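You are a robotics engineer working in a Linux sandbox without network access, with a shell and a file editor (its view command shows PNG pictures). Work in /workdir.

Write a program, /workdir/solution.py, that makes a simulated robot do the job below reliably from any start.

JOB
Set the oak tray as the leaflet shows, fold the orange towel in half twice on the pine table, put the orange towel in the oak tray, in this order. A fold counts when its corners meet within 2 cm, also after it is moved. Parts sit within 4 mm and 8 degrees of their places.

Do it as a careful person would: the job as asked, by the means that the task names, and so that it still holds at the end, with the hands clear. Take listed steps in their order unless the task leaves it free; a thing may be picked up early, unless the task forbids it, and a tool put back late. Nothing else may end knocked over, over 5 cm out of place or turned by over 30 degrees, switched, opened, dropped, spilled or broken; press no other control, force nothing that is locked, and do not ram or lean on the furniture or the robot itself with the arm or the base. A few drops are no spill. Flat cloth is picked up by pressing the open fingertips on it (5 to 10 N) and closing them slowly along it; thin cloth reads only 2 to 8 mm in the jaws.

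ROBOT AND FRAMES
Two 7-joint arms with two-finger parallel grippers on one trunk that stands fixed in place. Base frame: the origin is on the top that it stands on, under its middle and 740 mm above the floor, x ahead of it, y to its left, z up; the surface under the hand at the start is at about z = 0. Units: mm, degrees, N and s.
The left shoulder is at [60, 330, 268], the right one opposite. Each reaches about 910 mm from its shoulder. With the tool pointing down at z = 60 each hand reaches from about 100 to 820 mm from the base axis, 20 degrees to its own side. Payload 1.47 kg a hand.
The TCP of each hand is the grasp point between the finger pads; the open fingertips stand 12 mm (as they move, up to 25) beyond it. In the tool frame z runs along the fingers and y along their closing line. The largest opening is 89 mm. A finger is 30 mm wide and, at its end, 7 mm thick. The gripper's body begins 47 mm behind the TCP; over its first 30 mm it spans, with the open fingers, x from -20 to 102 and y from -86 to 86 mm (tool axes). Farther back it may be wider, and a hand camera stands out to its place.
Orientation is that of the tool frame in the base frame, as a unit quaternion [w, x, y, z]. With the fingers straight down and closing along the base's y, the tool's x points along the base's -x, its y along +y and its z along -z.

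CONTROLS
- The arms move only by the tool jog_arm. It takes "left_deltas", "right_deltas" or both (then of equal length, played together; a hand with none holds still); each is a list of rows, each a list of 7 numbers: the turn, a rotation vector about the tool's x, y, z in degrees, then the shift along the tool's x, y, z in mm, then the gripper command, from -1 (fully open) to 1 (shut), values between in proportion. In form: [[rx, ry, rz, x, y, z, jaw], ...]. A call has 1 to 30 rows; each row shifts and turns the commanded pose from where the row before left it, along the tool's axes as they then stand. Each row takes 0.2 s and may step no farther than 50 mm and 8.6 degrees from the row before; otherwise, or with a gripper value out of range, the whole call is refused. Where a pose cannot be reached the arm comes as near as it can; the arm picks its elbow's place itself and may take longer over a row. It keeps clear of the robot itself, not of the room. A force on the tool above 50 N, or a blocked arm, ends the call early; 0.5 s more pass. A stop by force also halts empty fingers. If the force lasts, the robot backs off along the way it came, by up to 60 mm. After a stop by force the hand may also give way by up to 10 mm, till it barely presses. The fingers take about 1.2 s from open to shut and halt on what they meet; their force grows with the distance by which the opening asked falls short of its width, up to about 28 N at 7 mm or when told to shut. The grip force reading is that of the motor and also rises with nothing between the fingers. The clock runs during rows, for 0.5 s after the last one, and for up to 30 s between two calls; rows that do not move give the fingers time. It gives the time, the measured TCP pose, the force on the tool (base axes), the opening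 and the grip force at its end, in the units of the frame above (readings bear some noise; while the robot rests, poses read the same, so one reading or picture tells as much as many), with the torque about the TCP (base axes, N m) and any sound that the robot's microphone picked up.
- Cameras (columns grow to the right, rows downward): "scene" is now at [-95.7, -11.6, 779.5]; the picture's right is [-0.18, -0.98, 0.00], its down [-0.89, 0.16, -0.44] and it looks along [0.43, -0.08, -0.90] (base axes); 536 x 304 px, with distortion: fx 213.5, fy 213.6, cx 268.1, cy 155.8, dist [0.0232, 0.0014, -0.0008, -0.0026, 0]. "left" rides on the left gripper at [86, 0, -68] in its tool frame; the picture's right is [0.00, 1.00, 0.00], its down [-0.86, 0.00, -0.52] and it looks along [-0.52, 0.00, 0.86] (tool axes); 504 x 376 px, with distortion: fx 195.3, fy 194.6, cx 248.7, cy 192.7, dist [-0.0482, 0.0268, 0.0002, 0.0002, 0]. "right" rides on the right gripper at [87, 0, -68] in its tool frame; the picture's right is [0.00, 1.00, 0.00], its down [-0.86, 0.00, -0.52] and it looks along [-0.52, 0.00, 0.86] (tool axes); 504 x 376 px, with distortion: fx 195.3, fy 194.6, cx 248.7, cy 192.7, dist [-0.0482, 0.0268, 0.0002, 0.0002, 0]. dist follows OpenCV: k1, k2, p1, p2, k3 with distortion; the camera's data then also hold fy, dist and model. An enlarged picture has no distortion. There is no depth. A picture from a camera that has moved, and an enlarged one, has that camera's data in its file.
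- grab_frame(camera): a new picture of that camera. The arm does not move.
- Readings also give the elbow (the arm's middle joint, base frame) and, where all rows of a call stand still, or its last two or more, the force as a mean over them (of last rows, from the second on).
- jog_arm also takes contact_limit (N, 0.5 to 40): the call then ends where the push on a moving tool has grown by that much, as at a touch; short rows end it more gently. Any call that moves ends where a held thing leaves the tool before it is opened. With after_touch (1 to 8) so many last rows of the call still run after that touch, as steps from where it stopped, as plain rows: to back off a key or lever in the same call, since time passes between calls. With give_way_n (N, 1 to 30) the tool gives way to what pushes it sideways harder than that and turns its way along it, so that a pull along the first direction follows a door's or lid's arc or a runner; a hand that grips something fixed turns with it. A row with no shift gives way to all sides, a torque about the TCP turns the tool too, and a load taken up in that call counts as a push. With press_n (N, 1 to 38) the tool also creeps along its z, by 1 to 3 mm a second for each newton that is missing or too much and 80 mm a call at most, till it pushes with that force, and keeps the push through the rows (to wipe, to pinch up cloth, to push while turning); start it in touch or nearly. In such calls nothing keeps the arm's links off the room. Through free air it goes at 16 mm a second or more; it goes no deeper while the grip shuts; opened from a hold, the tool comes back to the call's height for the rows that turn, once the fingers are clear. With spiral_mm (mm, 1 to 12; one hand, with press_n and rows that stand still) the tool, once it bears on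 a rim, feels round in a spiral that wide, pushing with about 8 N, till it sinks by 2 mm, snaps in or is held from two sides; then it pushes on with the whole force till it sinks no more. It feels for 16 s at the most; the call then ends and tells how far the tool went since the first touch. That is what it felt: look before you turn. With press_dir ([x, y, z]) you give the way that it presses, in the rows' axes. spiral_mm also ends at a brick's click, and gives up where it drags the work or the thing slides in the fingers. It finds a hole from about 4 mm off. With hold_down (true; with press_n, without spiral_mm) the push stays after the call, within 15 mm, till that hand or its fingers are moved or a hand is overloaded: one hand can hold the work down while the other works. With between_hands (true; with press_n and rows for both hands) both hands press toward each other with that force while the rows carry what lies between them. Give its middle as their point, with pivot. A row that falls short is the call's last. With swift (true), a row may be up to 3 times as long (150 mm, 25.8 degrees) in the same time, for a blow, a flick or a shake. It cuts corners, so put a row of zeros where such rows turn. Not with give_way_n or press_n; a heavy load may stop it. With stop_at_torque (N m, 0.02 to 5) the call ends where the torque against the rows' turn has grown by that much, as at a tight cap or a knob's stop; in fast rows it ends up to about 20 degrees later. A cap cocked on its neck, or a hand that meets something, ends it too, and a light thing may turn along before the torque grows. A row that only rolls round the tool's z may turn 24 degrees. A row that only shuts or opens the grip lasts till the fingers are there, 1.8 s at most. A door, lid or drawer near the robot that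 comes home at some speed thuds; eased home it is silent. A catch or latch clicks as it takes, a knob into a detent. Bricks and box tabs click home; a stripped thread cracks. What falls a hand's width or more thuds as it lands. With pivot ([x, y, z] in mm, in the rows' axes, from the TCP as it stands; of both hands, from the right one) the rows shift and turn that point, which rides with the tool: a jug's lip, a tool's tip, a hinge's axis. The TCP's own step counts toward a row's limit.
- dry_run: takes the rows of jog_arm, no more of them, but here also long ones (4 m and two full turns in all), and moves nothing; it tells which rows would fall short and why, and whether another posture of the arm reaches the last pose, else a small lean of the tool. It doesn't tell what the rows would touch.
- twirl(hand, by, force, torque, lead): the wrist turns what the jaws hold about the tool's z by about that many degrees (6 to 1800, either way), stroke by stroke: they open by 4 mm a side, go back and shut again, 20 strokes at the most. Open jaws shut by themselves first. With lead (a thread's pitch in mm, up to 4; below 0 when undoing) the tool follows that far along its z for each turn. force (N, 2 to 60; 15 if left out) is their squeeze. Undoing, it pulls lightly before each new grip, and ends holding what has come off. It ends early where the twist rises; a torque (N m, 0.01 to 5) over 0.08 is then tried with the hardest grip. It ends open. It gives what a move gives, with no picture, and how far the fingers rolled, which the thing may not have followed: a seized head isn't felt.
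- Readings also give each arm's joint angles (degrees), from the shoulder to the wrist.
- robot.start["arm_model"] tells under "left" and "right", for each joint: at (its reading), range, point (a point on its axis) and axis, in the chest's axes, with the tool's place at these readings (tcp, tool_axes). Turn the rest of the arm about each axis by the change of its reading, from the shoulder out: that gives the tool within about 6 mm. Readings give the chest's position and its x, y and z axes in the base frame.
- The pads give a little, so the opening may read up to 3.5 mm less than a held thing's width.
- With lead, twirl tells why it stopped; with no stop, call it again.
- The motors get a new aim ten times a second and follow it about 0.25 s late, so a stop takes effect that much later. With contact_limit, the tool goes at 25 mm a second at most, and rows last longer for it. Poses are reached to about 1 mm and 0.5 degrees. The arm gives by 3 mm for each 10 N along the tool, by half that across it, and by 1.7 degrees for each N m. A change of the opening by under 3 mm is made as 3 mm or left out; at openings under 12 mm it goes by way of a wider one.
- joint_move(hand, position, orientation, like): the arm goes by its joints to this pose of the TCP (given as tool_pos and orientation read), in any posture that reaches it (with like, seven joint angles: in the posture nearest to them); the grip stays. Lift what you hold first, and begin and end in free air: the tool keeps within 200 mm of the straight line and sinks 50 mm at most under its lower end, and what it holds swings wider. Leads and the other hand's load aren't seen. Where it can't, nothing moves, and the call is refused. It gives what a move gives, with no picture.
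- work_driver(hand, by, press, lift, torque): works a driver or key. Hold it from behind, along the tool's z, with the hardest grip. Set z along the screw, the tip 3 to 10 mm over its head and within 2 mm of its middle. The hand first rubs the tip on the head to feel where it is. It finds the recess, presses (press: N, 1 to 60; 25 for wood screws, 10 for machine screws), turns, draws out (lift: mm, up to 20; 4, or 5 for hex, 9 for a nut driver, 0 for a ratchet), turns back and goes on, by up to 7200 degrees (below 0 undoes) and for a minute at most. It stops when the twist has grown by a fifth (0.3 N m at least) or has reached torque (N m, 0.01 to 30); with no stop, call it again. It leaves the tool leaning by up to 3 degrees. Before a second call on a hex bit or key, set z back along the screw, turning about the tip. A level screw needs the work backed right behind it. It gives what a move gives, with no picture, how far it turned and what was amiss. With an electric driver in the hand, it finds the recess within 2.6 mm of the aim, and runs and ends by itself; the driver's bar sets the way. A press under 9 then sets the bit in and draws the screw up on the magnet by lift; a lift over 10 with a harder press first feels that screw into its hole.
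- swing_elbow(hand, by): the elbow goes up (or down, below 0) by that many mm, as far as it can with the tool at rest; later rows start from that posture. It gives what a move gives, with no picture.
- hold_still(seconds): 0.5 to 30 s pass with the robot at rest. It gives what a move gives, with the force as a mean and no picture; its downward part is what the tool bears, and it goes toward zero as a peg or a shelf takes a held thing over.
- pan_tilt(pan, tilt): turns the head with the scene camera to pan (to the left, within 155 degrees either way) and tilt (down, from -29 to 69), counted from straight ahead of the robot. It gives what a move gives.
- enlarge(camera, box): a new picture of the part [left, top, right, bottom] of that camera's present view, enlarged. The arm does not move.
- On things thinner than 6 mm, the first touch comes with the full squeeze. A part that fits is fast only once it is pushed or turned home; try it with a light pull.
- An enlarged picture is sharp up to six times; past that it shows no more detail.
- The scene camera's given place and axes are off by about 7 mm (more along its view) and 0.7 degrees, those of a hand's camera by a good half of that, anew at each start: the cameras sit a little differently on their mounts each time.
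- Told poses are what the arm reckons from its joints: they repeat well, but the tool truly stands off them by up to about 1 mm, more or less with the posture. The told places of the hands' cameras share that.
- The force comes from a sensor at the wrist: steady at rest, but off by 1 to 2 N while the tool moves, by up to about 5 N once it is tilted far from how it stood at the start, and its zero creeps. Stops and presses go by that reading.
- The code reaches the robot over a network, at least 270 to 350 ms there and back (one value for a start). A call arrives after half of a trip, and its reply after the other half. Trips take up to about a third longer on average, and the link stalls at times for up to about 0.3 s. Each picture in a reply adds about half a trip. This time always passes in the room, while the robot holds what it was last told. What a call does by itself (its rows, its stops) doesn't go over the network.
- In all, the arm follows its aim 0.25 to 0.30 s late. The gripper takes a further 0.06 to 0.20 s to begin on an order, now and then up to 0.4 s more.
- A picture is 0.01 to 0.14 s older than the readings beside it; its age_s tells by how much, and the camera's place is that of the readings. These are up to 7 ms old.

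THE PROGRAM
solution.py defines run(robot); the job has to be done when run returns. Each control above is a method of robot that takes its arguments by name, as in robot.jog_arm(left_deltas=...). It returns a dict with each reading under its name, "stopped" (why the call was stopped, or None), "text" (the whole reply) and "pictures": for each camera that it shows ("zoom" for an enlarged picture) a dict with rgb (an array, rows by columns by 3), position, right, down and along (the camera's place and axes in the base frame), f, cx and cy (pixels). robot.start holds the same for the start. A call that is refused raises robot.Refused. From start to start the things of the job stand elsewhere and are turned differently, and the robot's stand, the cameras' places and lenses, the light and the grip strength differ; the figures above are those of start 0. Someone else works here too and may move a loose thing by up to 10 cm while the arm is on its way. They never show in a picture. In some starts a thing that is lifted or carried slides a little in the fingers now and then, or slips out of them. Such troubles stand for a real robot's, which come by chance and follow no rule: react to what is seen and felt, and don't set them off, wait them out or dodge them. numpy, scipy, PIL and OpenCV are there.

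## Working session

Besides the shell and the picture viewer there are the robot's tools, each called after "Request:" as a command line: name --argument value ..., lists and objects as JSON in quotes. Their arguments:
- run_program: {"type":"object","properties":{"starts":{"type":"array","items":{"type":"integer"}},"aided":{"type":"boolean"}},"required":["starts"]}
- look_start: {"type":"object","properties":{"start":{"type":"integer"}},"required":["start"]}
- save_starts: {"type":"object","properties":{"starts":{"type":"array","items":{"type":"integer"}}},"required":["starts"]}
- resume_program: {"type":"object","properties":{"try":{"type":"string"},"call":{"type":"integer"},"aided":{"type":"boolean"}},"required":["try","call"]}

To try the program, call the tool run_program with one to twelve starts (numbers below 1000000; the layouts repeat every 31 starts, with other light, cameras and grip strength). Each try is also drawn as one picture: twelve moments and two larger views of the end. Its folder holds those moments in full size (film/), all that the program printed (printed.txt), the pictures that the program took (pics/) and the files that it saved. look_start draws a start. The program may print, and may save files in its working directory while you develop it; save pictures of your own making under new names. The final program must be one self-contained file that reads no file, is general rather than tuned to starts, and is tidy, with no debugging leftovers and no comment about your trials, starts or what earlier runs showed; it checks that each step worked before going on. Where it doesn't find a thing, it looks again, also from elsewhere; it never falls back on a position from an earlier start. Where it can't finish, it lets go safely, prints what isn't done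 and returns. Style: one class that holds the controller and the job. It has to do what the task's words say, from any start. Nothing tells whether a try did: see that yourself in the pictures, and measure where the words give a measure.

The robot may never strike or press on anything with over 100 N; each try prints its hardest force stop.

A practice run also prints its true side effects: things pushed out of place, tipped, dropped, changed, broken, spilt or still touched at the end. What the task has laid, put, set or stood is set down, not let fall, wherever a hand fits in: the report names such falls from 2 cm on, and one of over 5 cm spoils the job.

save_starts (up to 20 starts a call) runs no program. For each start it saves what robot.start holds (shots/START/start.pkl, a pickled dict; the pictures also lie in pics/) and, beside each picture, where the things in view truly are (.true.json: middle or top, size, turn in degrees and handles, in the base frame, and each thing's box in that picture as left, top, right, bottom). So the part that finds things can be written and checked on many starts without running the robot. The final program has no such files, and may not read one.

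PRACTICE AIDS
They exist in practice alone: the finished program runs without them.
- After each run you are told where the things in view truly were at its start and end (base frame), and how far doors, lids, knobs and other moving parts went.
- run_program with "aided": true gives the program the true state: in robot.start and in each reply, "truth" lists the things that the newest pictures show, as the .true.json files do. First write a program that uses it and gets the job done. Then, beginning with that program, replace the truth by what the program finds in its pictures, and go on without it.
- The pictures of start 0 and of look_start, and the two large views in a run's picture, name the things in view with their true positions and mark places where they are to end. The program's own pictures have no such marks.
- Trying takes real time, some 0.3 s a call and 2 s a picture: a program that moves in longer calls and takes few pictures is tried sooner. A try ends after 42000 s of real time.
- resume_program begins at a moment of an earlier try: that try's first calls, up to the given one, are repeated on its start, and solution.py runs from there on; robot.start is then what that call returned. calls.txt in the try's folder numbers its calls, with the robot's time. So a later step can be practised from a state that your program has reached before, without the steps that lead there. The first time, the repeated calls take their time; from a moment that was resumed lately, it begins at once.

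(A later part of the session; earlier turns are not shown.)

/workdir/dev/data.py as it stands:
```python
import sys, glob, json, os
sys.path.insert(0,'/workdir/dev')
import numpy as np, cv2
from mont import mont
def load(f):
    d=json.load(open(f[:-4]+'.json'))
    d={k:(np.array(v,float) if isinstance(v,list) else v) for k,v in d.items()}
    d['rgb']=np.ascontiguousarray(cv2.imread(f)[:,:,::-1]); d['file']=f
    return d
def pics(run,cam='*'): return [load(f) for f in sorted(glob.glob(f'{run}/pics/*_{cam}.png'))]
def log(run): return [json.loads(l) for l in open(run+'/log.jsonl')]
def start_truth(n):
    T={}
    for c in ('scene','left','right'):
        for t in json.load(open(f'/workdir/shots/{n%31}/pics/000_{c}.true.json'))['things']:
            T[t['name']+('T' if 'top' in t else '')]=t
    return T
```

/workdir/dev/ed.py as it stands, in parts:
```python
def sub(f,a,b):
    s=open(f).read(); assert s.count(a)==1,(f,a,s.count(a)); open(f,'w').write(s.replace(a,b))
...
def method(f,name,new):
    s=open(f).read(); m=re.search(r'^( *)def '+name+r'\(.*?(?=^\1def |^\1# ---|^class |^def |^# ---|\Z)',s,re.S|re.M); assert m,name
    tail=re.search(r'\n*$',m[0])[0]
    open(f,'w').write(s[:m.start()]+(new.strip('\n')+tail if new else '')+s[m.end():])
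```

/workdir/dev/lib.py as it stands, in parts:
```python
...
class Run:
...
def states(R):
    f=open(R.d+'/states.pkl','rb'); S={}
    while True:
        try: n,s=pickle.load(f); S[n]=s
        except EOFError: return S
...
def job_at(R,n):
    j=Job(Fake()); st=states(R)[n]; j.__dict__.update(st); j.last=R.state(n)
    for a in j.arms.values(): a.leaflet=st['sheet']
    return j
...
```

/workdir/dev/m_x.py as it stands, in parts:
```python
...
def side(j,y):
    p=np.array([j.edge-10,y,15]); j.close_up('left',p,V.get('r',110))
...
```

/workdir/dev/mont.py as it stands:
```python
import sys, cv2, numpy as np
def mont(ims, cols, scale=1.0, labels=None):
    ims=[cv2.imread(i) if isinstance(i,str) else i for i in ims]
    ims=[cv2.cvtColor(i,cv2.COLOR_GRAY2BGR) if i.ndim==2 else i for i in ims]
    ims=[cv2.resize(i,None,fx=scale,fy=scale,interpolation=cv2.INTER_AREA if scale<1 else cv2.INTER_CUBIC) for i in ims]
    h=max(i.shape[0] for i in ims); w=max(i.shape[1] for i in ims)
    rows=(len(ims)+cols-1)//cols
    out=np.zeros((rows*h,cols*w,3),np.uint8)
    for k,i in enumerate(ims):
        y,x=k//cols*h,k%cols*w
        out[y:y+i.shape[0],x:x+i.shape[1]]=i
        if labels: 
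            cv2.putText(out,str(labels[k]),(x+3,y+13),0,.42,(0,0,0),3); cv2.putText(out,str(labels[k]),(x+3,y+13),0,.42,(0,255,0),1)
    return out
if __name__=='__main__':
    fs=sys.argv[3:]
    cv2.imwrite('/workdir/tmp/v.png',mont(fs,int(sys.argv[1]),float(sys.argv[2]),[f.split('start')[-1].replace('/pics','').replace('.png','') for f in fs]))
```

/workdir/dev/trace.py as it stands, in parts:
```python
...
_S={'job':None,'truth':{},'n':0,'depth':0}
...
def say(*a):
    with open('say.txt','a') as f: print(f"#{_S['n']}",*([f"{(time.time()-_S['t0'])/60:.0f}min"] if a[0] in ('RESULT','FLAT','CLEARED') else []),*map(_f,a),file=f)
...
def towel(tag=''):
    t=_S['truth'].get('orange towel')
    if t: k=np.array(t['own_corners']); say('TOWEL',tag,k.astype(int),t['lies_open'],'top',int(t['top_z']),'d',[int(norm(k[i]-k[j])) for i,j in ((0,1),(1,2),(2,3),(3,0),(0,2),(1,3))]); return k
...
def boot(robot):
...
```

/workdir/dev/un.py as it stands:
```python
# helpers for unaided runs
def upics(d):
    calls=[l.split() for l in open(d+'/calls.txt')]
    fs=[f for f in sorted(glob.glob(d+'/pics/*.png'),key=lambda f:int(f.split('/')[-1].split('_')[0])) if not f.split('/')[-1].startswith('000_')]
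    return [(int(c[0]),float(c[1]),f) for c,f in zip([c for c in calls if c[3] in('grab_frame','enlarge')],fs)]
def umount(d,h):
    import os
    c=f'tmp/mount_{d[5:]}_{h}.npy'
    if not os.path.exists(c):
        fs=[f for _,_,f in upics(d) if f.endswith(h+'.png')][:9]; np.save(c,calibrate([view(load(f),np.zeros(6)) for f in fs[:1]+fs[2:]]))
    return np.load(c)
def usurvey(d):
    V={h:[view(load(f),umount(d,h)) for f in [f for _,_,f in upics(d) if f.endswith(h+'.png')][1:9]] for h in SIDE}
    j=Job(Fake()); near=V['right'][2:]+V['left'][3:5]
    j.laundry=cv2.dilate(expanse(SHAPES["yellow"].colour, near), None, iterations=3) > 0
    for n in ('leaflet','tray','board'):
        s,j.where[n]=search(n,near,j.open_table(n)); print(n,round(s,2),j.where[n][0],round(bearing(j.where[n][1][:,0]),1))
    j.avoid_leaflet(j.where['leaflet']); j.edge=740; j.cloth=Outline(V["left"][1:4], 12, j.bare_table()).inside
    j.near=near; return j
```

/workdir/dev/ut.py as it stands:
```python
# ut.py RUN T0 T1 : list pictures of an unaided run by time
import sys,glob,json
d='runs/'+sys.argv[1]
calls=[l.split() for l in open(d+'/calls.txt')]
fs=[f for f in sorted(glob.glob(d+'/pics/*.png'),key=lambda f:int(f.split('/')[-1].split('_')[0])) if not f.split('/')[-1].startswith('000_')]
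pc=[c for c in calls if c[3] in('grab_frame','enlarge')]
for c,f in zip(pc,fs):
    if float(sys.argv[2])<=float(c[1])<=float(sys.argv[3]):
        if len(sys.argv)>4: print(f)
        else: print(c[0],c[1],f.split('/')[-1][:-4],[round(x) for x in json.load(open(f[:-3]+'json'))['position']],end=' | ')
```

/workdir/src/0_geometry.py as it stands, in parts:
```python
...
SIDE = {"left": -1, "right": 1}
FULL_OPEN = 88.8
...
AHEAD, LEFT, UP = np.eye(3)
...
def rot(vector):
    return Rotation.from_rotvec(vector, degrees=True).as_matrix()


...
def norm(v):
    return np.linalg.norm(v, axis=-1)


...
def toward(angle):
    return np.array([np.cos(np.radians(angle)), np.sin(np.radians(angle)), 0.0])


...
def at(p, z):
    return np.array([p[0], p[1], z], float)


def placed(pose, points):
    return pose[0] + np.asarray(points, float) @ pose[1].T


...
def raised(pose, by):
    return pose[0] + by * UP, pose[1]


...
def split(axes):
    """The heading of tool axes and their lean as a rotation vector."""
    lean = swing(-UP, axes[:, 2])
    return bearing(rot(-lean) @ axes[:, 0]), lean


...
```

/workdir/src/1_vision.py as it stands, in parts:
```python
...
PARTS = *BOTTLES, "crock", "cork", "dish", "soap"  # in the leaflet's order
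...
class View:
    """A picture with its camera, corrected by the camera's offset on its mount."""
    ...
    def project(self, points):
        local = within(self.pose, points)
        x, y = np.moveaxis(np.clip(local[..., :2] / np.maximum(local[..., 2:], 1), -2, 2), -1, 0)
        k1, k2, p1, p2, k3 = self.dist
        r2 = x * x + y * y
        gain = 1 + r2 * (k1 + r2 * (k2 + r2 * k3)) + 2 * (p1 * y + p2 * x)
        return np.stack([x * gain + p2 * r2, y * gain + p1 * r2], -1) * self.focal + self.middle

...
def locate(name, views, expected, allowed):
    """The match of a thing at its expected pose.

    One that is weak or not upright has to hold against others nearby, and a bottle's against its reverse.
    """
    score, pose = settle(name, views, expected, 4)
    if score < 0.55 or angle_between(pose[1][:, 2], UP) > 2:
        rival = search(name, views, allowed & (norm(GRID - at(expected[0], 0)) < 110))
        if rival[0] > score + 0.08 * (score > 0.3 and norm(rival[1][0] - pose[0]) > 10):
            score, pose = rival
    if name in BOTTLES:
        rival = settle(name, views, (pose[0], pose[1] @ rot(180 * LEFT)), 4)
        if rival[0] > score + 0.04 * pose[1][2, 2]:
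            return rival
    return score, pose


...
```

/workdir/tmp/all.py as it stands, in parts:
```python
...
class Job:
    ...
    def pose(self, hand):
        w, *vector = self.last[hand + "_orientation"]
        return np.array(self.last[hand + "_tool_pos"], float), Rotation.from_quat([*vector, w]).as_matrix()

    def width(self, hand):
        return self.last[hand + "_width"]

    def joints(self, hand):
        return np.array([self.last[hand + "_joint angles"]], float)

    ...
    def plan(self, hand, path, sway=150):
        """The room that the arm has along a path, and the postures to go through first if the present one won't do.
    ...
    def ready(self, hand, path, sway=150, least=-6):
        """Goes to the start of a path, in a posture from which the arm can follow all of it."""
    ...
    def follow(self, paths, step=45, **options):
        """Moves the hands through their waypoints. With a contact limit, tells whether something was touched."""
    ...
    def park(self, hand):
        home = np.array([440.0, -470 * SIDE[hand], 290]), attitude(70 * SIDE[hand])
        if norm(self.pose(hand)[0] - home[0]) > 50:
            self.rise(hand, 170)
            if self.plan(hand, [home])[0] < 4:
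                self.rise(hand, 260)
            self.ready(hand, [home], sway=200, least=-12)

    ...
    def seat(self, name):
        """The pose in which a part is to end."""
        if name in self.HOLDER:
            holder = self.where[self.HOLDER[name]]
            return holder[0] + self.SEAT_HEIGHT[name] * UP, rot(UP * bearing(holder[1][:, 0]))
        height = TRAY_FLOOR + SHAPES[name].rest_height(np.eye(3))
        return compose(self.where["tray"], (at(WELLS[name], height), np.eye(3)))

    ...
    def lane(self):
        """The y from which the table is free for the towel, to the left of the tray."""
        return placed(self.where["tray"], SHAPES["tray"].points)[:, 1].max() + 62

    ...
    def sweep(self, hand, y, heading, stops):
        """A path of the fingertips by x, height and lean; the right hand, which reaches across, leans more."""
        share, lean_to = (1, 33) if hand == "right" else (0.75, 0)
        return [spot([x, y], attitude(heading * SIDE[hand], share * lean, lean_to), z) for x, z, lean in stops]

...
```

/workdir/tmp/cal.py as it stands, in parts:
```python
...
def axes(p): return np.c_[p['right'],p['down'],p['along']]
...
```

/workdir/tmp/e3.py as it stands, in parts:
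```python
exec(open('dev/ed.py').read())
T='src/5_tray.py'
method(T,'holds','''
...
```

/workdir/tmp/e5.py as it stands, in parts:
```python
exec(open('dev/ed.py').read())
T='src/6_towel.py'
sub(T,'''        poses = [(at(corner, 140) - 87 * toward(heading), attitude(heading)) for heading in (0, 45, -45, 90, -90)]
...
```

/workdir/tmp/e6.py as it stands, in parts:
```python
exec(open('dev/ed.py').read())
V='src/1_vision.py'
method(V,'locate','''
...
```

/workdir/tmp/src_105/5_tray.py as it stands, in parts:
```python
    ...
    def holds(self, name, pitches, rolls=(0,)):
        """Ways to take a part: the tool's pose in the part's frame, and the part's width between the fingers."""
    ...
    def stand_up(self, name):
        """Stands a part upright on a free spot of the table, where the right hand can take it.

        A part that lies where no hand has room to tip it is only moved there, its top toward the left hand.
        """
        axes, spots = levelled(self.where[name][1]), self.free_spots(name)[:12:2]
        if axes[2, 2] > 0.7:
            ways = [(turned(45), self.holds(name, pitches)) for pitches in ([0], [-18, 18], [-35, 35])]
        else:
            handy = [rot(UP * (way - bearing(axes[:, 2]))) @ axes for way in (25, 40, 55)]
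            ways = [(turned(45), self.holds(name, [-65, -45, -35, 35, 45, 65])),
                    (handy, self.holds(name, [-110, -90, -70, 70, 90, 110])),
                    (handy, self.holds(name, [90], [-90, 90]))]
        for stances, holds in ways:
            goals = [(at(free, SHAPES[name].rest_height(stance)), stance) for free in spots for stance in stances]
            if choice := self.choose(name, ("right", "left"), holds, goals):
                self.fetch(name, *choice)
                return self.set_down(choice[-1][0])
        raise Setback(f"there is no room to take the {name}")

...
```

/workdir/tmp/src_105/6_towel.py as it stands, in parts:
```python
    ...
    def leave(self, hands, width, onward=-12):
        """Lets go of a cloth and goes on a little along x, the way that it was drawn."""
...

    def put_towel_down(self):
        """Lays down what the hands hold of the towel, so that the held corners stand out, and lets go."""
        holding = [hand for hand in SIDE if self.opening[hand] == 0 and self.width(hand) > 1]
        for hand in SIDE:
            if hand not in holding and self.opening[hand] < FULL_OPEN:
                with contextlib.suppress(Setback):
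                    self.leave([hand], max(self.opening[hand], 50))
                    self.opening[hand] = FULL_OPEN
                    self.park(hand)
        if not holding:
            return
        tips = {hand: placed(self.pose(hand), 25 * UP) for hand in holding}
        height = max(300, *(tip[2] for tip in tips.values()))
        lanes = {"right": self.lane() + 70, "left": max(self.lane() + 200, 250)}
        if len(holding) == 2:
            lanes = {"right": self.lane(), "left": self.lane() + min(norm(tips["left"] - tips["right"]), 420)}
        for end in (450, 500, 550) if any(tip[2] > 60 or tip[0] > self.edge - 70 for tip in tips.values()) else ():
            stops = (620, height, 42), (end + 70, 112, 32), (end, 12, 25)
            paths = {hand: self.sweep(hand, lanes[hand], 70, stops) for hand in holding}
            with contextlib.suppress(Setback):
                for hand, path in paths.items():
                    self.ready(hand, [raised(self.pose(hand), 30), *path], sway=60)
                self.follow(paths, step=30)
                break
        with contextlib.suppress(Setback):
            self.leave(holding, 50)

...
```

```bash
cd /workdir && rm tmp/lying.pkl && cat > tmp/e1.py <<'E'
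exec(open('dev/ed.py').read())
sub('src/1_vision.py','score + 0.04 * pose[1][2, 2]','score + 0.06 * pose[1][2, 2]')
sub('src/5_tray.py','''        A part that lies where no hand has room to tip it is only moved there, its top toward the left hand.
''','''        A part that lies where no hand has room to tip it is only moved there, its top toward the left hand.
        One that is upside down is only laid on its side.
''')
sub('src/5_tray.py','''        else:
            handy =''','''        elif axes[2, 2] < -0.7:
            ways = [([rot(90 * toward(way)) @ axes for way in range(0, 360, 30)], self.holds(name, [-135, 135]))]
        else:
            handy =''')
E
python3 tmp/e1.py; sed -n '600,630p' runs/105_start5008/calls.txt | cut -c1-200; cat runs/105_start5008/printed.txt; ls runs/105_start5008 runs/105_start5008/film; cat dev/mk.sh dev/m_f.py
```

```text
600 1252.5 s jog_arm
601 1253.8 s jog_arm
602 1260.9 s jog_arm
603 1261.9 s jog_arm
604 1265.1 s joint_move
605 1266.7 s jog_arm
606 1267.9 s jog_arm
607 1268.3 s grab_frame
608 1270.0 s jog_arm
609 1270.4 s grab_frame
610 1273.0 s jog_arm
611 1273.3 s grab_frame
612 1275.7 s jog_arm
613 1276.0 s grab_frame
614 1279.2 s jog_arm
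615 1281.5 s jog_arm
616 1283.9 s joint_move
617 1284.9 s jog_arm
618 1286.8 s joint_move
619 1287.9 s jog_arm
620 1289.9 s jog_arm
621 1291.2 s jog_arm
622 1293.2 s joint_move
623 1295.3 s joint_move
624 1296.3 s jog_arm
625 1300.1 s jog_arm
626 1300.4 s grab_frame
627 1306.2 s jog_arm
628 1306.5 s grab_frame
629 1309.0 s jog_arm
630 1309.3 s grab_frame
Setback: the towel's next corner does not lie on top
Setback: the hands do not hold opposite corners
Setback: the towel's next corner does not lie on top
Setback: the hands do not hold opposite corners
Setback: stopped in row 12 (right hand): the held thing left the tool; the commanded pose is now the measured one
Setback: the towel's next corner does not lie on top
Setback: the jaws did not get the towel
Setback: the hands do not hold opposite corners
Setback: the towel is not on the table
Setback: the hands do not hold opposite corners
Setback: the hands do not hold opposite corners
Setback: the hands do not hold opposite corners
Setback: the towel's next corner does not lie on top
Setback: the corners lie too far apart with this side of the towel outward
Setback: the hands do not hold opposite corners
Setback: the jaws did not get the towel
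The job is done.
runs/105_start5008:
calls.txt
film
film.png
pics
printed.txt
solution.py

runs/105_start5008/film:
00_0s.png
01_82s.png
02_148s.png
03_243s.png
04_394s.png
05_611s.png
06_942s.png
07_1160s.png
08_1432s.png
09_1761s.png
10_2166s.png
11_2575s.png
#!/bin/bash
# mk.sh MAIN [RUN N] : dev build = src + trace + main (+ the job's state at my call number N of RUN, for boot())
cd /workdir; rm -f tmp/v.png; cat src/[0-8]*.py dev/trace.py dev/$1.py > solution.py
python3 - $2 $3 >> solution.py <<'P'
import sys,pickle,zlib,base64
st=None
if len(sys.argv)>2:
    f=open(f'runs/{sys.argv[1]}/states.pkl','rb')
    while True:
        try: n,s=pickle.load(f)
        except EOFError: break
        if n>int(sys.argv[2]): break
    st=base64.b64encode(zlib.compress(pickle.dumps(s)))
print('_STATE=',st)
P
python3 -m py_compile solution.py
_S['max']=8; _S['cap']=130
def fine(j,tag,*more):
    k=_corners()[_S.get('order',[0,1,2,3])]
    if tag=='fold1': say('RESULT',tag,(k[1]-k[0])[:2].round(),(k[3]-k[2])[:2].round(),'over',k[:,0].round()-740,*more)
    else: d=max(norm((a-b)[:2]) for a in k for b in k); say('RESULT',tag,int(d),(k-k[0])[1:,:2].round().astype(int),'3D',max(norm(a-b) for a in k for b in k),*more); return d
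def _flat(r,j):
    k=_corners(); far=np.argsort(k[:,0])[2:].tolist(); _S['order']=sorted(range(4),key=lambda i:(k[i,1]>k[:,1].mean(),i in far)); say('FLAT'); say('RESULT','face',int(np.sign(np.cross(k[1]-k[0],k[2]-k[1])[2])))
_wrap(Job,'spread',_flat)
_wrap(Job,'set_tray',lambda r,j:say('CLEARED',j.edge,j.lane()))
_wrap(Job,'fold_lengthwise',lambda r,j,o:fine(j,'fold1',(_corners()[_S['order']][:,1]-np.array(r)[[1,1,0,0],1]).round()))
_wrap(Job,'see_packet',lambda r,j,e:fine(j,'fold2',(r-e)[:2]))
_wrap(Job,'see_bay',lambda r,j:fine(j,'end',2*r.frame(90)[1],r.area/100))
_wrap(Job,'take_corners',lambda r,j,h,*a:(j.look(h),h=='right' and fine(j,'gripped',j.width(h))))
_wrap(globals(),'stagger',lambda r,*a:fine(None,'stagger',r))
_wrap(Job,'turn_over',lambda r,j,s:say('RESULT','turned'))
@guarded
def run(robot):
    j = Job(robot); u=j.work(); j.look('scene'); say('RESULT','undone',str(u))
```

```bash
cd /workdir && cat dev/trace.py; python3 dev/ut.py 105_start5008 1180 1330
```

```text
# ---- dev-only tracing
import json, time, pickle, os, traceback
_N={'yellow':'yellow miniature','pink':'pink miniature','teal':'teal miniature','crock':'stoneware crock','cork':'wide cork','dish':'china dish','soap':'olive soap tablet','tray':'oak tray','board':'toiletries board','leaflet':'oak tray leaflet'}
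_S={'job':None,'truth':{},'n':0,'depth':0}
def _f(a):
    if isinstance(a,tuple) and len(a)==2 and getattr(a[1],'shape',0)==(3,3): return f"({_f(a[0])} y{bearing(a[1][:,0]):.0f} t{angle_between(a[1][:,2],UP):.0f})"
    if isinstance(a,np.ndarray): return '['+','.join(_f(x) for x in a)+']' if a.size<13 else '..'
    if isinstance(a,(list,tuple)): return '['+','.join(_f(x) for x in a)+']' if len(a)<8 else '..'
    if isinstance(a,dict): return '{'+','.join(f'{k}:{_f(x)}' for k,x in a.items())+'}'
    if isinstance(a,(float,np.floating)): return ('%.2f'%a if abs(a)<1 else '%.1f'%a if abs(a)<30 else '%.0f'%a).replace('0.','.',int(abs(a)<1))
    return str(a) if isinstance(a,(str,int,bool,np.bool_,np.integer,type(None))) else '_'
def say(*a):
    with open('say.txt','a') as f: print(f"#{_S['n']}",*([f"{(time.time()-_S['t0'])/60:.0f}min"] if a[0] in ('RESULT','FLAT','CLEARED') else []),*map(_f,a),file=f)
def _err(name,pose):
    t=_S['truth'].get(_N[name])
    return t and ('err',(pose[0]-t['centre'])[:2+(name in PARTS)].round(1),'' if SHAPES[name].round else wrap(bearing(pose[1][:,0])-t['yaw'],90),t['tilt'])
def towel(tag=''):
    t=_S['truth'].get('orange towel')
    if t: k=np.array(t['own_corners']); say('TOWEL',tag,k.astype(int),t['lies_open'],'top',int(t['top_z']),'d',[int(norm(k[i]-k[j])) for i,j in ((0,1),(1,2),(2,3),(3,0),(0,2),(1,3))]); return k
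_call=Job.call
def _logged(self,name,**kw):
    _S['job']=self
    if time.time()-_S.setdefault('t0',time.time())>60*_S.get('cap',1e3): raise RuntimeError('dev stop')
    try: r=_call(self,name,**kw)
    except self.robot.Refused as e: _S['n']+=1; say('REFUSED',name,str(e)[:200]); raise
    _S['n']+=1
    _S['truth'].update({t['name']:t for t in r.get('truth',[]) if 'top' not in t})
    with open('log.jsonl','a') as f: f.write(json.dumps({'call':name,'n':_S['n'],'camera':kw.get('camera'),'mount':self.mount,**{k:v for k,v in r.items() if k not in ('pictures','text')}},default=lambda a:a.tolist())+'\n')
    pickle.dump((_S['n'],dict({k:v for k,v in self.__dict__.items() if k not in ('robot','last','arms','lens')},cloth=np.int16(self.cloth[::3]),sheet=np.float32(self.arms['left'].leaflet))),open('states.pkl','ab'))
    extra=[l[:130] for l in r['text'].split('\n') if not l.startswith(('time_s','left_','right_','chest','head pan','taken','hardest','stops so')) and 'joints allow' not in l and 'times; it' not in l and 'as much as was asked' not in l]
    if extra: say('TEXT',name,extra)
    if 'contact_limit' in kw and r['stopped'] or 'press_n' in kw: h='left' if 'left_deltas' in kw else 'right'; say('touch',h[0],str(r[h+'_tool_pos']),r[h+'_force'])
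    return r
Job.call=_logged
_look=Job.look
Job.look=lambda s,c:_look(s,c) if c in SIDE else s.call('grab_frame',camera=c) and None
def _wrap(owner,name,after):
    fn=owner[name] if isinstance(owner,dict) else getattr(owner,name,None)
    if fn is None: return
    def w(*a,**k):
        _S['depth']+=isinstance(owner,dict)
        try: r=fn(*a,**k)
        finally: _S['depth']-=isinstance(owner,dict)
        if not _S['depth']: after(r,*a)
        return r
    owner.__setitem__(name,w) if isinstance(owner,dict) else setattr(owner,name,w)
_name=lambda sh:[k for k,v in SHAPES.items() if v is sh][0]
def _draw(tag,sh,views,pose):
    v=views[-1]; im=v.rgb[:,:,::-1].copy(); im[v.clear==0]=im[v.clear==0]//4*3+np.uint8([60,0,0])
    for q in v.project(sh.outline(pose,v.pose[0],120)[0]): cv2.circle(im,tuple(int(x) for x in q*16),20,(0,0,255),-1,cv2.LINE_AA,4)
    cv2.imwrite(f"o{_S['n']:03d}_{tag}_{_name(sh)}.jpg",im)
for _k in ('search','locate'): _wrap(globals(),_k,lambda r,n,v,*a:(say('search' if len(v)>1 else 'refine',n,r[0],r[1],*(_err(n,r[1]) or ())),_draw('search',SHAPES[n],v,r[1])))
_wrap(globals(),'refine',lambda r,sh,v,p,*a:(say('refine',_name(sh),r[0],r[1][0]-p[0],angle_between(r[1][1][:,2],p[1][:,2]),*(_err(_name(sh),r[1]) or ())),_draw('refine',sh,v,r[1])))
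_wrap(globals(),'colour_vote',lambda r,c,v,p:len(p)==1 and r.mean()<.2 and say('vote',r.mean(),p.mean(1)[0]))
_wrap(globals(),'calibrate',lambda r,v:say('calib',r))
_wrap(Job,'choose',lambda r,s,n,*a:r and say('choose',n,r[0],compose(s.where[n],r[1]),r[2],compose(r[3],r[1])))
_wrap(Job,'grip',lambda r,s,hs,w:w==0 and say('grip',*[(h[0],s.width(h),s.last[h+'_gripper_force']) for h in hs]))
_wrap(Job,'seated',lambda r,s,n:say('seated',n,r,compose(inverse(s.seat(n)),s.where[n])))
_wrap(Job,'inspect_tray',lambda r,s:say('tray',s.where['tray'],*(_err('tray',s.where['tray']) or ())))
_ready=Job.ready
def _r(self,hand,path,sway=150,**k):
    room,p=self.plan(hand,path,sway)
    if room<6: say('TIGHT',hand,room,path[0])
    _ready(self,hand,path,sway,**k)
Job.ready=_r
_init=Setback.__init__
def _sb(self,m):
    say('SETBACK',m[:110]); _init(self,m); _S[m]=_S.get(m,0)+1
    if _S[m]>_S.get('max',2): raise RuntimeError('dev stop')
Setback.__init__=_sb
def save(j,tag): pickle.dump({k:v for k,v in j.__dict__.items() if k in ('mount','where','opening')},open(f"state_{tag}.pkl",'wb')); say('SAVED',tag)
def guarded(main):
    def run(robot):
        try: main(robot)
        except Setback: pass
        except Exception: say('CRASH '+traceback.format_exc()[-500:] if 'dev stop' not in traceback.format_exc()[-12:] else 'DEV STOP')
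    return run
def boot(robot):
    import base64,zlib
    robot.start['pictures']={h:robot.grab_frame(camera=h)['pictures'][h] for h in SIDE}; _S['n']+=2
    for h in SIDE: open('log.jsonl','a').write(json.dumps({'call':'grab_frame','n':1+(h=='right'),'camera':h,**{k:v for k,v in robot.start.items() if k.startswith(('left_','right_'))}})+'\n')
    j=Job(robot); j.look('scene')
    if _STATE:
        st=pickle.loads(zlib.decompress(base64.b64decode(_STATE)))
        for a in j.arms.values(): a.leaflet=st['sheet']
        j.__dict__.update(st)
    else:
        for n,full in _N.items():
            t=_S['truth'].get(full)
            if t: j.where[n]=(np.array(t['centre'])*[1,1,n in PARTS],rot(UP*(t['yaw']-90*(n in('board','leaflet')))))
    return j
def _corners():
    t=_S['truth'].get('orange towel'); return np.array(t['own_corners']) if t else np.zeros((4,3))
_oi=Outline.__init__
def _o(self,views,height,*a,**k):
    _oi(self,views,height,*a,**k); K=_corners(); lo=np.r_[self.points.min(0)[:2]-25]; hi=self.points.max(0)[:2]+25
    G=np.stack(np.meshgrid(np.arange(hi[0],lo[0],-1.),np.arange(hi[1],lo[1],-1.),float(height),indexing='ij'),-1)[:,:,0]
    im=sample(views[-1].rgb,views[-1].project(G))[:,:,::-1].copy(); P=lambda p:np.int32((hi-p[...,:2])[...,::-1])
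    cv2.polylines(im,[P(self.points)],True,(255,0,0),1)
    for i,c in enumerate(K): cv2.circle(im,tuple(P(c).tolist()),2,(0,160,0),-1); cv2.putText(im,str(i),tuple((P(c)+[3,-3]).tolist()),0,.4,(0,120,0),1)
    for p,d,an in self.tips(): cv2.line(im,tuple(P(p).tolist()),tuple(P(p+15*toward(d)).tolist()),(255,255,255),1)
    cv2.imwrite(f"c{_S['n']:03d}.jpg",im); f,h=self.frame(90)
    say('outline',int(self.area/100),2*h,float(np.median(sample(views[-1].redness(),views[-1].project(self.inside[None]+height*UP)))),f[0][:2],bearing(f[1][:,0]),'tips',[(int(an),int(norm(K[:,:2]-p[:2]).argmin()),(K[norm(K[:,:2]-p[:2]).argmin()]-p)[:2]@rot(UP*d)[:2,:2]) for p,d,an in self.tips()[:4]]); towel()
Outline.__init__=_o
def _tl(r,views):
    K=_corners(); ims=[]; low=K[K[:,2].argmin()]
    say('tail',r,'true',low)
    for v in views:
        im=v.rgb[:,:,::-1].copy(); p=hanging_patch(v); im[p[:,1],p[:,0],0]=160
        if r is not None: cv2.circle(im,tuple(np.int32(np.clip(v.project(r),-9,999)).tolist()),3,(0,255,0),1)
        ims.append(im)
    cv2.imwrite(f"t{_S['n']:03d}.jpg",np.hstack(ims))
_wrap(globals(),'lowest_corner',_tl)
_wrap(Job,'take_diagonal',lambda r,s,*a:towel('caught %d'%r))
def clear_table(j):
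    j.survey(); j.level_camera(); T=_S['truth']
    for n in PARTS[:4]:
        if j.where[n][0][0]>372 and j.where[n][0][1]>j.lane()-50: j.set_part(n)
    j.park('right')
574 1184.6 626_left [556, 294, 297] | 576 1190.2 628_left [542, 509, 298] | 593 1234.2 646_left [578, 159, 366] | 595 1239.8 648_left [592, 389, 366] | 607 1268.3 660_right [557, -108, 252] | 609 1270.4 662_right [453, -90, 252] | 611 1273.3 664_right [601, -85, 304] | 613 1276.0 666_right [498, -66, 304] | 626 1300.4 680_left [578, 158, 368] | 628 1306.5 682_left [592, 389, 367] | 630 1309.3 684_left [562, 269, 368] | 632 1315.0 686_left [518, 44, 367] | 634 1318.6 688_left [553, 337, 368] | 636 1324.1 690_left [527, 566, 368] | 
```

```bash
cd /workdir && P=runs/105_start5008/pics; python3 dev/mont.py 3 0.7 $P/646_left.png $P/660_right.png $P/662_right.png $P/664_right.png $P/666_right.png $P/686_left.png
```

```text
(no output)
```

View /workdir/tmp/v.png

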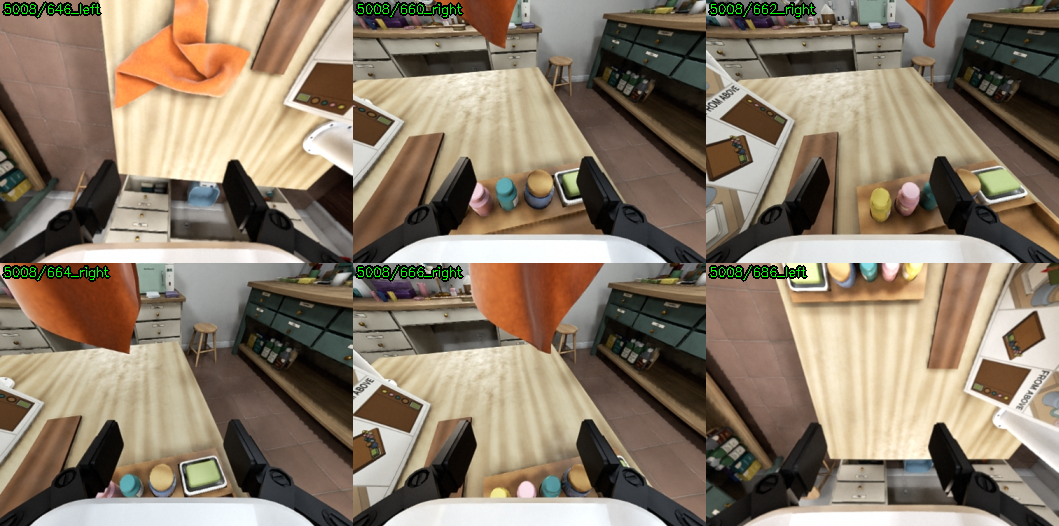

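```bash
cd /workdir && python3 - <<'E'
import glob
for d in ['105_start5008','105_start5010']:
    C=[l.split() for l in open('runs/'+d+'/calls.txt')]
    s=''
    for a,b in zip(C,C[1:]):
        if int(b[0])>330 and int(b[0])<860:
            k={'jog_arm':'j','joint_move':'M','grab_frame':'g','enlarge':'e','hold_still':'h'}[b[3]]
            s+=(f' [{b[0]}]' if int(b[0])%20==0 else '')+' '+(k if k!='j' else '%d'%round(float(b[1])-float(a[1])))
    print(d,s)
E
```

```text
105_start5008  2 g 2 g 2 g 2 g 2 [340] 6 6 2 1 M 1 7 2 2 4 2 g 5 g M 1 2 10 1 3 [360] 1 7 4 1 g 2 g 3 g 2 g 3 3 4 M 1 1 5 1 2 [380] 2 1 2 g 5 g 2 2 1 2 4 1 g 5 g M 2 1 4 1 [400] 1 6 M 1 1 g 2 g 2 h 2 g 2 g 3 3 1 1 1 3 [420] 2 M M 1 3 g 5 g 2 g 5 g 4 2 9 1 1 6 M 2 [440] 2 g 2 g 2 h 1 g 2 g 2 g 2 g 3 2 3 M M M [460] M 1 1 5 1 2 2 2 g 5 g 4 2 10 1 7 6 1 3 2 [480] 2 4 1 5 2 2 2 g 5 g M 2 2 10 1 7 3 1 5 M [500] 1 1 g 2 g 3 g 2 g 3 6 6 2 3 M 1 1 6 1 2 [520] 2 2 g 5 g 2 2 1 2 4 1 g 5 g M 2 2 5 1 1 [540] 6 M 1 1 g 2 g 3 h 2 g 2 g 2 h 2 g 2 g 2 [560] g 2 g 3 2 5 M 1 1 6 1 2 1 2 g 5 g 4 2 10 [580] 1 2 1 2 2 2 M 1 5 2 2 4 2 g 5 g M 2 2 5 [600] 1 1 7 1 M 2 1 g 2 g 3 g 2 g 3 2 M 1 M 1 [620] 2 1 M M 1 4 g 6 g 2 g 5 g 3 g 5 g 1 2 1 [640] 6 4 g 6 g M M M M 5 2 5 1 1 6 1 4 3 2 4 [660] 3 g 6 g 2 g 5 g M M 2 2 5 1 1 7 3 M 1 1 [680] g 2 g 2 h 2 g 2 g 2 g 2 g 3 2 M 1 M 1 7 [700] 2 2 4 2 g 5 g M 2 1 7 1 1 4 M M 2 2 g 2 [720] g 2 h 2 g 2 g 2 h 2 g 2 g 3 g 2 g 3 2 1 [740] M 1 7 2 2 4 3 g 6 g M 2 1 4 1 1 4 M 2 1 [760] g 2 g 2 h 2 g 2 g 3 h 2 g 2 g 2 h 2 g 2 [780] g 3 3 1 M 1 7 2 2 4 2 g 5 g M 2 2 2 2 1 [800] 7 2 M 2 1 g 2 g 3 g 2 g 2 g 2 g 3 6 6 6 [820] 3 M M M M 1 1 5 1 2 2 1 2 g 5 g 3 2 1 2 [840] 4 2 g 5 g M 2 2 5 1 1 6 M 1 1 g 2 g 2 g
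105_start5010  2 g 5 g 2 2 1 2 4 [340] 2 g 5 g 4 2 9 1 7 2 1 6 M 1 1 g 2 g 2 h [360] 1 g 2 g 2 g 2 g 3 6 6 6 1 M 1 7 2 2 4 2 [380] g 6 g M 2 2 5 1 1 6 4 1 g 2 g 3 g 2 g 3 [400] h 2 g 2 g 2 g 2 g 2 2 4 M 1 1 5 1 2 2 1 [420] 2 g 5 g 2 2 1 2 4 2 g 6 g 4 2 5 1 1 6 M [440] 1 1 g 2 g 2 g 2 g 3 3 3 M 1 1 6 1 2 2 1 [460] 2 g 5 g 4 2 5 1 1 4 1 4 7 1 2 2 4 2 g 5 [480] g 4 2 4 1 2 7 M 2 1 g 2 g 1 h 2 g 2 g 3 [500] 2 1 M 1 8 2 2 2 4 2 g 6 g M 2 2 5 1 1 7 [520] 1 3 1 g 2 g 3 g 2 g 2 3 3 M 1 1 5 1 2 2 [540] 2 g 5 g 4 2 10 1 1 4 1 3 7 1 2 2 4 2 g 6 [560] g 6 5 2 14 1 3 1 3 2 4 2 2 4 3 g 6 g M 2 [580] 2 4 2 1 2 7 2 2 1 4 3 e g 5 e g 6 4 g 6 [600] g 2 2 2 2 g 5 g 2 g 5 g M 2 2 5 1 1 4 M [620] 1 1 g 2 g 2 h 2 g 2 g 2 h 2 g 2 g 2 g 2 [640] g 3 3 2 2 1 g 2 g 3 3 1 M 1 6 2 2 4 2 g [660] 5 g M 1 g 5 g M 2 2 5 1 1 7 1 4 1 g 2 g [680] 3 g 2 g 2 3 4 M 1 1 5 1 2 2 2 g 5 g 4 2 [700] 5 1 1 4 1 4 7 2 2 4 2 g 5 g 6 4 1 5 1 2 [720] 2 2 5 2 2 4 3 g 6 g M 4 2 5 2 1 2 7 2 2 [740] 1 4 3 e g 5 e g 6 3 g 5 g 5 5 2 5 2 1 2 [760] 4 M 1 5 2 3 2 g 5 g 4 e 1 2 e g 5 e g 5
```

```bash
cd /workdir && cat > dev/ust.py <<'E'
# ust.py RUN : make runs/u_RUN/states.pkl (tray set, both hands shut) for resuming an unaided run
exec(open("dev/lib.py").read()); exec(open("dev/un.py").read())
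import os
d='runs/'+sys.argv[1]; j=usurvey(d); j.mount={h:umount(d,h) for h in SIDE}
j.where['tray']=at(j.where['tray'][0],0),j.where['tray'][1]
for n in PARTS: j.where[n]=j.seat(n); j.set.append(n)
j.opening={'left':0,'right':0}
os.makedirs('runs/u_'+sys.argv[1],exist_ok=True)
pickle.dump((0,dict({k:v for k,v in j.__dict__.items() if k not in ('robot','last','arms','lens','near')},cloth=np.int16(j.cloth[::3]),sheet=np.float32(j.arms['left'].leaflet))),open('runs/u_'+sys.argv[1]+'/states.pkl','wb'))
E
python3 dev/ust.py 105_start5008
cat > dev/m_p.py <<'E'
_S['max']=8
@guarded
def run(robot):
    j=boot(robot); towel('start')
    for h in SIDE: say(h,j.pose(h)[0],j.joints(h),j.width(h))
E
dev/mk.sh m_p u_105_start5008 0
```

```text
leaflet 0.51 [164.3  30.5   0. ] -0.6
tray 0.56 [ 570.5 -121.9   -0.4] 91.4
board 0.36 [344.4 -50.2   0. ] -0.1
```

Request:
resume_program --try "105_start5008" --call 415 --aided true

```text
start 5008: the program ran to its end; ended at 827 s after 3 calls; force stops 0; side effects: wt towel is still touched; picture: runs/107_start5008/film.png
truly, at the start (base frame, mm): oak tray middle [571.0, -120.0, 12.0], turned 91.0 degrees; teal miniature middle [373.0, -89.0, 44.0], turned 93.0 degrees; pink miniature middle [332.0, 136.0, 44.0], turned -81.0 degrees; yellow miniature middle [345.0, 35.0, 44.0], turned 90.0 degrees; stoneware crock middle [423.0, 75.0, 23.0], turned 108.0 degrees; wide cork middle [376.0, -28.0, 19.0], turned 44.0 degrees; china dish middle [325.0, -254.0, 20.0], turned 151.0 degrees; olive soap tablet middle [306.0, -113.0, 19.0], turned 155.0 degrees; orange towel middle [521.0, 260.0, 22.0], its own corners [[507.0, 331.0, 3.0], [417.0, 223.0, 15.0], [610.0, 212.0, 3.0], [504.0, 330.0, 74.0]],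 30% lying open; pine table top [340.0, -10.0, 0.0], turned -90.0 degrees; oak tray top [571.0, -158.0, 6.0], turned 91.0 degrees; yellow t-shirt middle [606.0, -441.0, 31.0], its own corners (two of the hem, then the upper outer ends) [[574.0, -453.0, 9.0], [600.0, -460.0, 1.0], [664.0, -528.0, 1.0], [579.0, -342.0, 2.0]], the middle of its top edge [650.0, -425.0, 2.0], 22% lying open
truly, at the end (base frame, mm): oak tray middle [571.0, -120.0, 12.0], turned 91.0 degrees; teal miniature middle [540.0, -32.0, 42.0], turned 96.0 degrees; pink miniature middle [502.0, -32.0, 42.0], turned -80.0 degrees; yellow miniature middle [462.0, -33.0, 42.0], turned 91.0 degrees; stoneware crock middle [589.0, -29.0, 29.0], turned 110.0 degrees; wide cork middle [590.0, -28.0, 55.0], turned 45.0 degrees; china dish middle [661.0, -28.0, 18.0], turned -89.0 degrees; olive soap tablet middle [661.0, -29.0, 31.0], turned -89.0 degrees; orange towel middle [547.0, 104.0, 339.0], its own corners [[546.0, 147.0, 545.0], [586.0, 131.0, 183.0], [594.0, 161.0, 215.0], [528.0, 210.0, 337.0]], 11% lying open; pine table top [340.0, -10.0, 0.0], turned -90.0 degrees; oak tray top [572.0, -158.0, 6.0], turned 91.0 degrees; toiletries board middle [345.0, -50.0, 4.0], turned 90.0 degrees; oak tray leaflet middle [163.0, 31.0, 133.0], turned 89.0 degrees
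```

```bash
cd /workdir && cat runs/107_start5008/say.txt && cat > tmp/s18.py <<'E'
exec(open("dev/lib.py").read())
R=Run('107_start5008'); j=job_at(R,3)
tips = {hand: placed(j.pose(hand), 25 * UP) for hand in SIDE}; print(tips,j.lane())
lanes = {"right": j.lane(), "left": j.lane() + min(norm(tips["left"] - tips["right"]), 420)}
for height in (max(t[2] for t in tips.values()),450,400,350,300):
  for end in (450,550):
    stops = (620, height, 42), (end + 70, 112, 32), (end, 12, 25)
    print(round(height),end,[(h,round(j.plan(h,[raised(j.pose(h), 30),*j.sweep(h, lanes[h], 70, stops)],60)[0],1)) for h in SIDE])
E
python3 tmp/s18.py
```

```text
#3 TOWEL start [[546,147,545],[586,130,183],[595,160,215],[528,210,337]] .11 top 547 d [364,44,147,218,333,182]
#3 left [535,139,556] [[109,-32,-54,87,-44,80,-57]] 3.9
#3 right [550,73,167] [[140,-88,-105,118,-55,1.5,-41]] 4.7Traceback (most recent call last):
  File "/workdir/tmp/s18.py", line 3, in <module>
    tips = {hand: placed(j.pose(hand), 25 * UP) for hand in SIDE}; print(tips,j.lane())
                                                                              ~~~~~~^^
  File "/workdir/tmp/all.py", line 1319, in lane
    return placed(self.where["tray"], SHAPES["tray"].points)[:, 1].max() + 62
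                  ~~~~~~~~~~^^^^^^^^
KeyError: 'tray'
```

```bash
cd /workdir && sed -i "s/^R=Run.*/R=Run('107_start5008'); j=job_at(R,3); st=pickle.load(open('runs\/u_105_start5008\/states.pkl','rb'))[1]; j.__dict__.update(st); j.avoid_leaflet(j.where['leaflet'])/" tmp/s18.py && python3 tmp/s18.py
```

```text
{'left': array([548.5, 134.2, 535. ]), 'right': array([554.2,  96.7, 160.3])} 78.49929391630397
535 450 [('left', np.float64(32.4)), ('right', np.float64(-31.0))]
535 550 [('left', np.float64(39.8)), ('right', np.float64(-31.0))]
450 450 [('left', np.float64(32.4)), ('right', np.float64(13.3))]
450 550 [('left', np.float64(42.3)), ('right', np.float64(12.1))]
400 450 [('left', np.float64(32.4)), ('right', np.float64(13.3))]
400 550 [('left', np.float64(42.5)), ('right', np.float64(12.2))]
350 450 [('left', np.float64(32.4)), ('right', np.float64(13.3))]
350 550 [('left', np.float64(42.5)), ('right', np.float64(12.4))]
300 450 [('left', np.float64(32.4)), ('right', np.float64(13.3))]
300 550 [('left', np.float64(42.3)), ('right', np.float64(12.6))]
```

```bash
cd /workdir && cat > tmp/e1.py <<'E'
exec(open('dev/ed.py').read())
method('src/6_towel.py','put_towel_down','''
    def ways_down(self, tips):
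        """Ways for the hands that hold the towel at these points to lay it down with the held corners standing out."""
        height = max(300, *(tip[2] for tip in tips.values()))
        lanes = {"right": self.lane() + 70, "left": max(self.lane() + 200, 250)}
        if len(tips) == 2:
            lanes = {"right": self.lane(), "left": self.lane() + min(norm(tips["left"] - tips["right"]), 420)}
        for start, end in itertools.product([(620, height, 42), (620, 400, 42), (540, 250, 35)], (450, 500, 550)):
            yield {hand: [raised(self.pose(hand), 30)]
                   + self.sweep(hand, lanes[hand], 70, [start, (end + 70, 112, 32), (end, 12, 25)]) for hand in tips}

    def put_towel_down(self):
        """Frees the empty hands, lays down what the others hold of the towel, and lets go."""
        def room(paths):
            return min(4, *(self.plan(hand, path, 60)[0] for hand, path in paths.items()))

        tips = {}
        for hand in SIDE:
            if self.opening[hand] == 0 and self.width(hand) > 1:
                tips[hand] = placed(self.pose(hand), 25 * UP)
            elif self.opening[hand] < FULL_OPEN:
                with contextlib.suppress(Setback):
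                    self.leave([hand], max(self.opening[hand], 50))
                    self.opening[hand] = FULL_OPEN
                    self.park(hand)
        if any(tip[2] > 60 or tip[0] > self.edge - 70 for tip in tips.values()):
            paths = max(self.ways_down(tips), key=room)
            with contextlib.suppress(Setback):
                for hand, path in paths.items():
                    self.ready(hand, path, sway=60, least=-12)
                self.follow({hand: path[1:] for hand, path in paths.items()}, step=30)
        if tips:
            self.leave(tips, 50)
''')
E
python3 tmp/e1.py
cat > tmp/s19.py <<'E'
exec(open("dev/lib.py").read()); exec(open("dev/un.py").read())
K={4999:[(456,-237),(457,-241),(449,-225),(466,-228)],4994:[(685,-353),(687,-356),(678,-363),(682,-347)],4995:[(478,-279),(475,-280),(469,-280),(485,-278)],4997:[(476,-253),(473,-254),(468,-250),(481,-245)],4998:[(455,-281),(451,-282),(445,-274),(460,-272)],5001:[(451,-295),(446,-295),(444,-307),(456,-301)],5003:[(467,-245),(463,-245),(464,-252),(475,-249)],5004:[(490,-320),(487,-321),(471,-314),(486,-311)],5008:[(472,-223),(467,-221),(467,-230),(478,-221)],5009:[(461,-240),(457,-241),(454,-242),(465,-242)],5010:[(475,-237),(472,-235),(467,-236),(481,-231)]}
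ims=[];V={}
for s,k in K.items():
    d=f'runs/105_start{s}'; P=upics(d)
    z=[f for _,_,f in P if 'zoom' in f][-3]
    v=View(load(z),umount(d,'right')); V[s]=v; im=v.rgb[:,:,::-1].copy(); print(s,z,v.pose[0],im.shape)
    for c,h,col in zip(k,(9,15,21,29),((255,0,0),(0,200,0),(0,0,0),(255,255,255))):
        cv2.circle(im,tuple(np.int32(v.project(at(c,h))).tolist()),4,col,-1)
    im=cv2.resize(im,(380,380)); cv2.putText(im,str(s),(4,16),0,.6,(0,255,0),2); ims.append(im)
ims.append(ims[0]*0)
cv2.imwrite('tmp/v.png',np.vstack([np.hstack(ims[i:i+4]) for i in (0,4,8)])); pickle.dump((K,V),open('tmp/cc.pkl','wb'))
E
python3 tmp/s19.py
```

```text
4999 runs/105_start4999/pics/451_zoom.png [ 453.4 -233.7  204. ] (376, 504, 3)
4994 runs/105_start4994/pics/726_zoom.png [ 683.9 -354.4  203.7] (376, 504, 3)
4995 runs/105_start4995/pics/418_zoom.png [ 474.  -274.9  209.8] (376, 504, 3)
4997 runs/105_start4997/pics/1021_zoom.png [ 478.8 -255.7  211.3] (376, 504, 3)
4998 runs/105_start4998/pics/487_zoom.png [ 448.7 -277.5  208.2] (376, 504, 3)
5001 runs/105_start5001/pics/617_zoom.png [ 450.3 -299.   202.7] (376, 504, 3)
5003 runs/105_start5003/pics/542_zoom.png [ 468.3 -241.3  202.8] (376, 504, 3)
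5004 runs/105_start5004/pics/479_zoom.png [ 472.  -325.5  211.4] (376, 504, 3)
5008 runs/105_start5008/pics/1235_zoom.png [ 469.1 -218.3  211.2] (376, 504, 3)
5009 runs/105_start5009/pics/488_zoom.png [ 460.9 -243.   210.1] (376, 504, 3)
5010 runs/105_start5010/pics/831_zoom.png [ 474.7 -237.5  206.2] (376, 504, 3)
```

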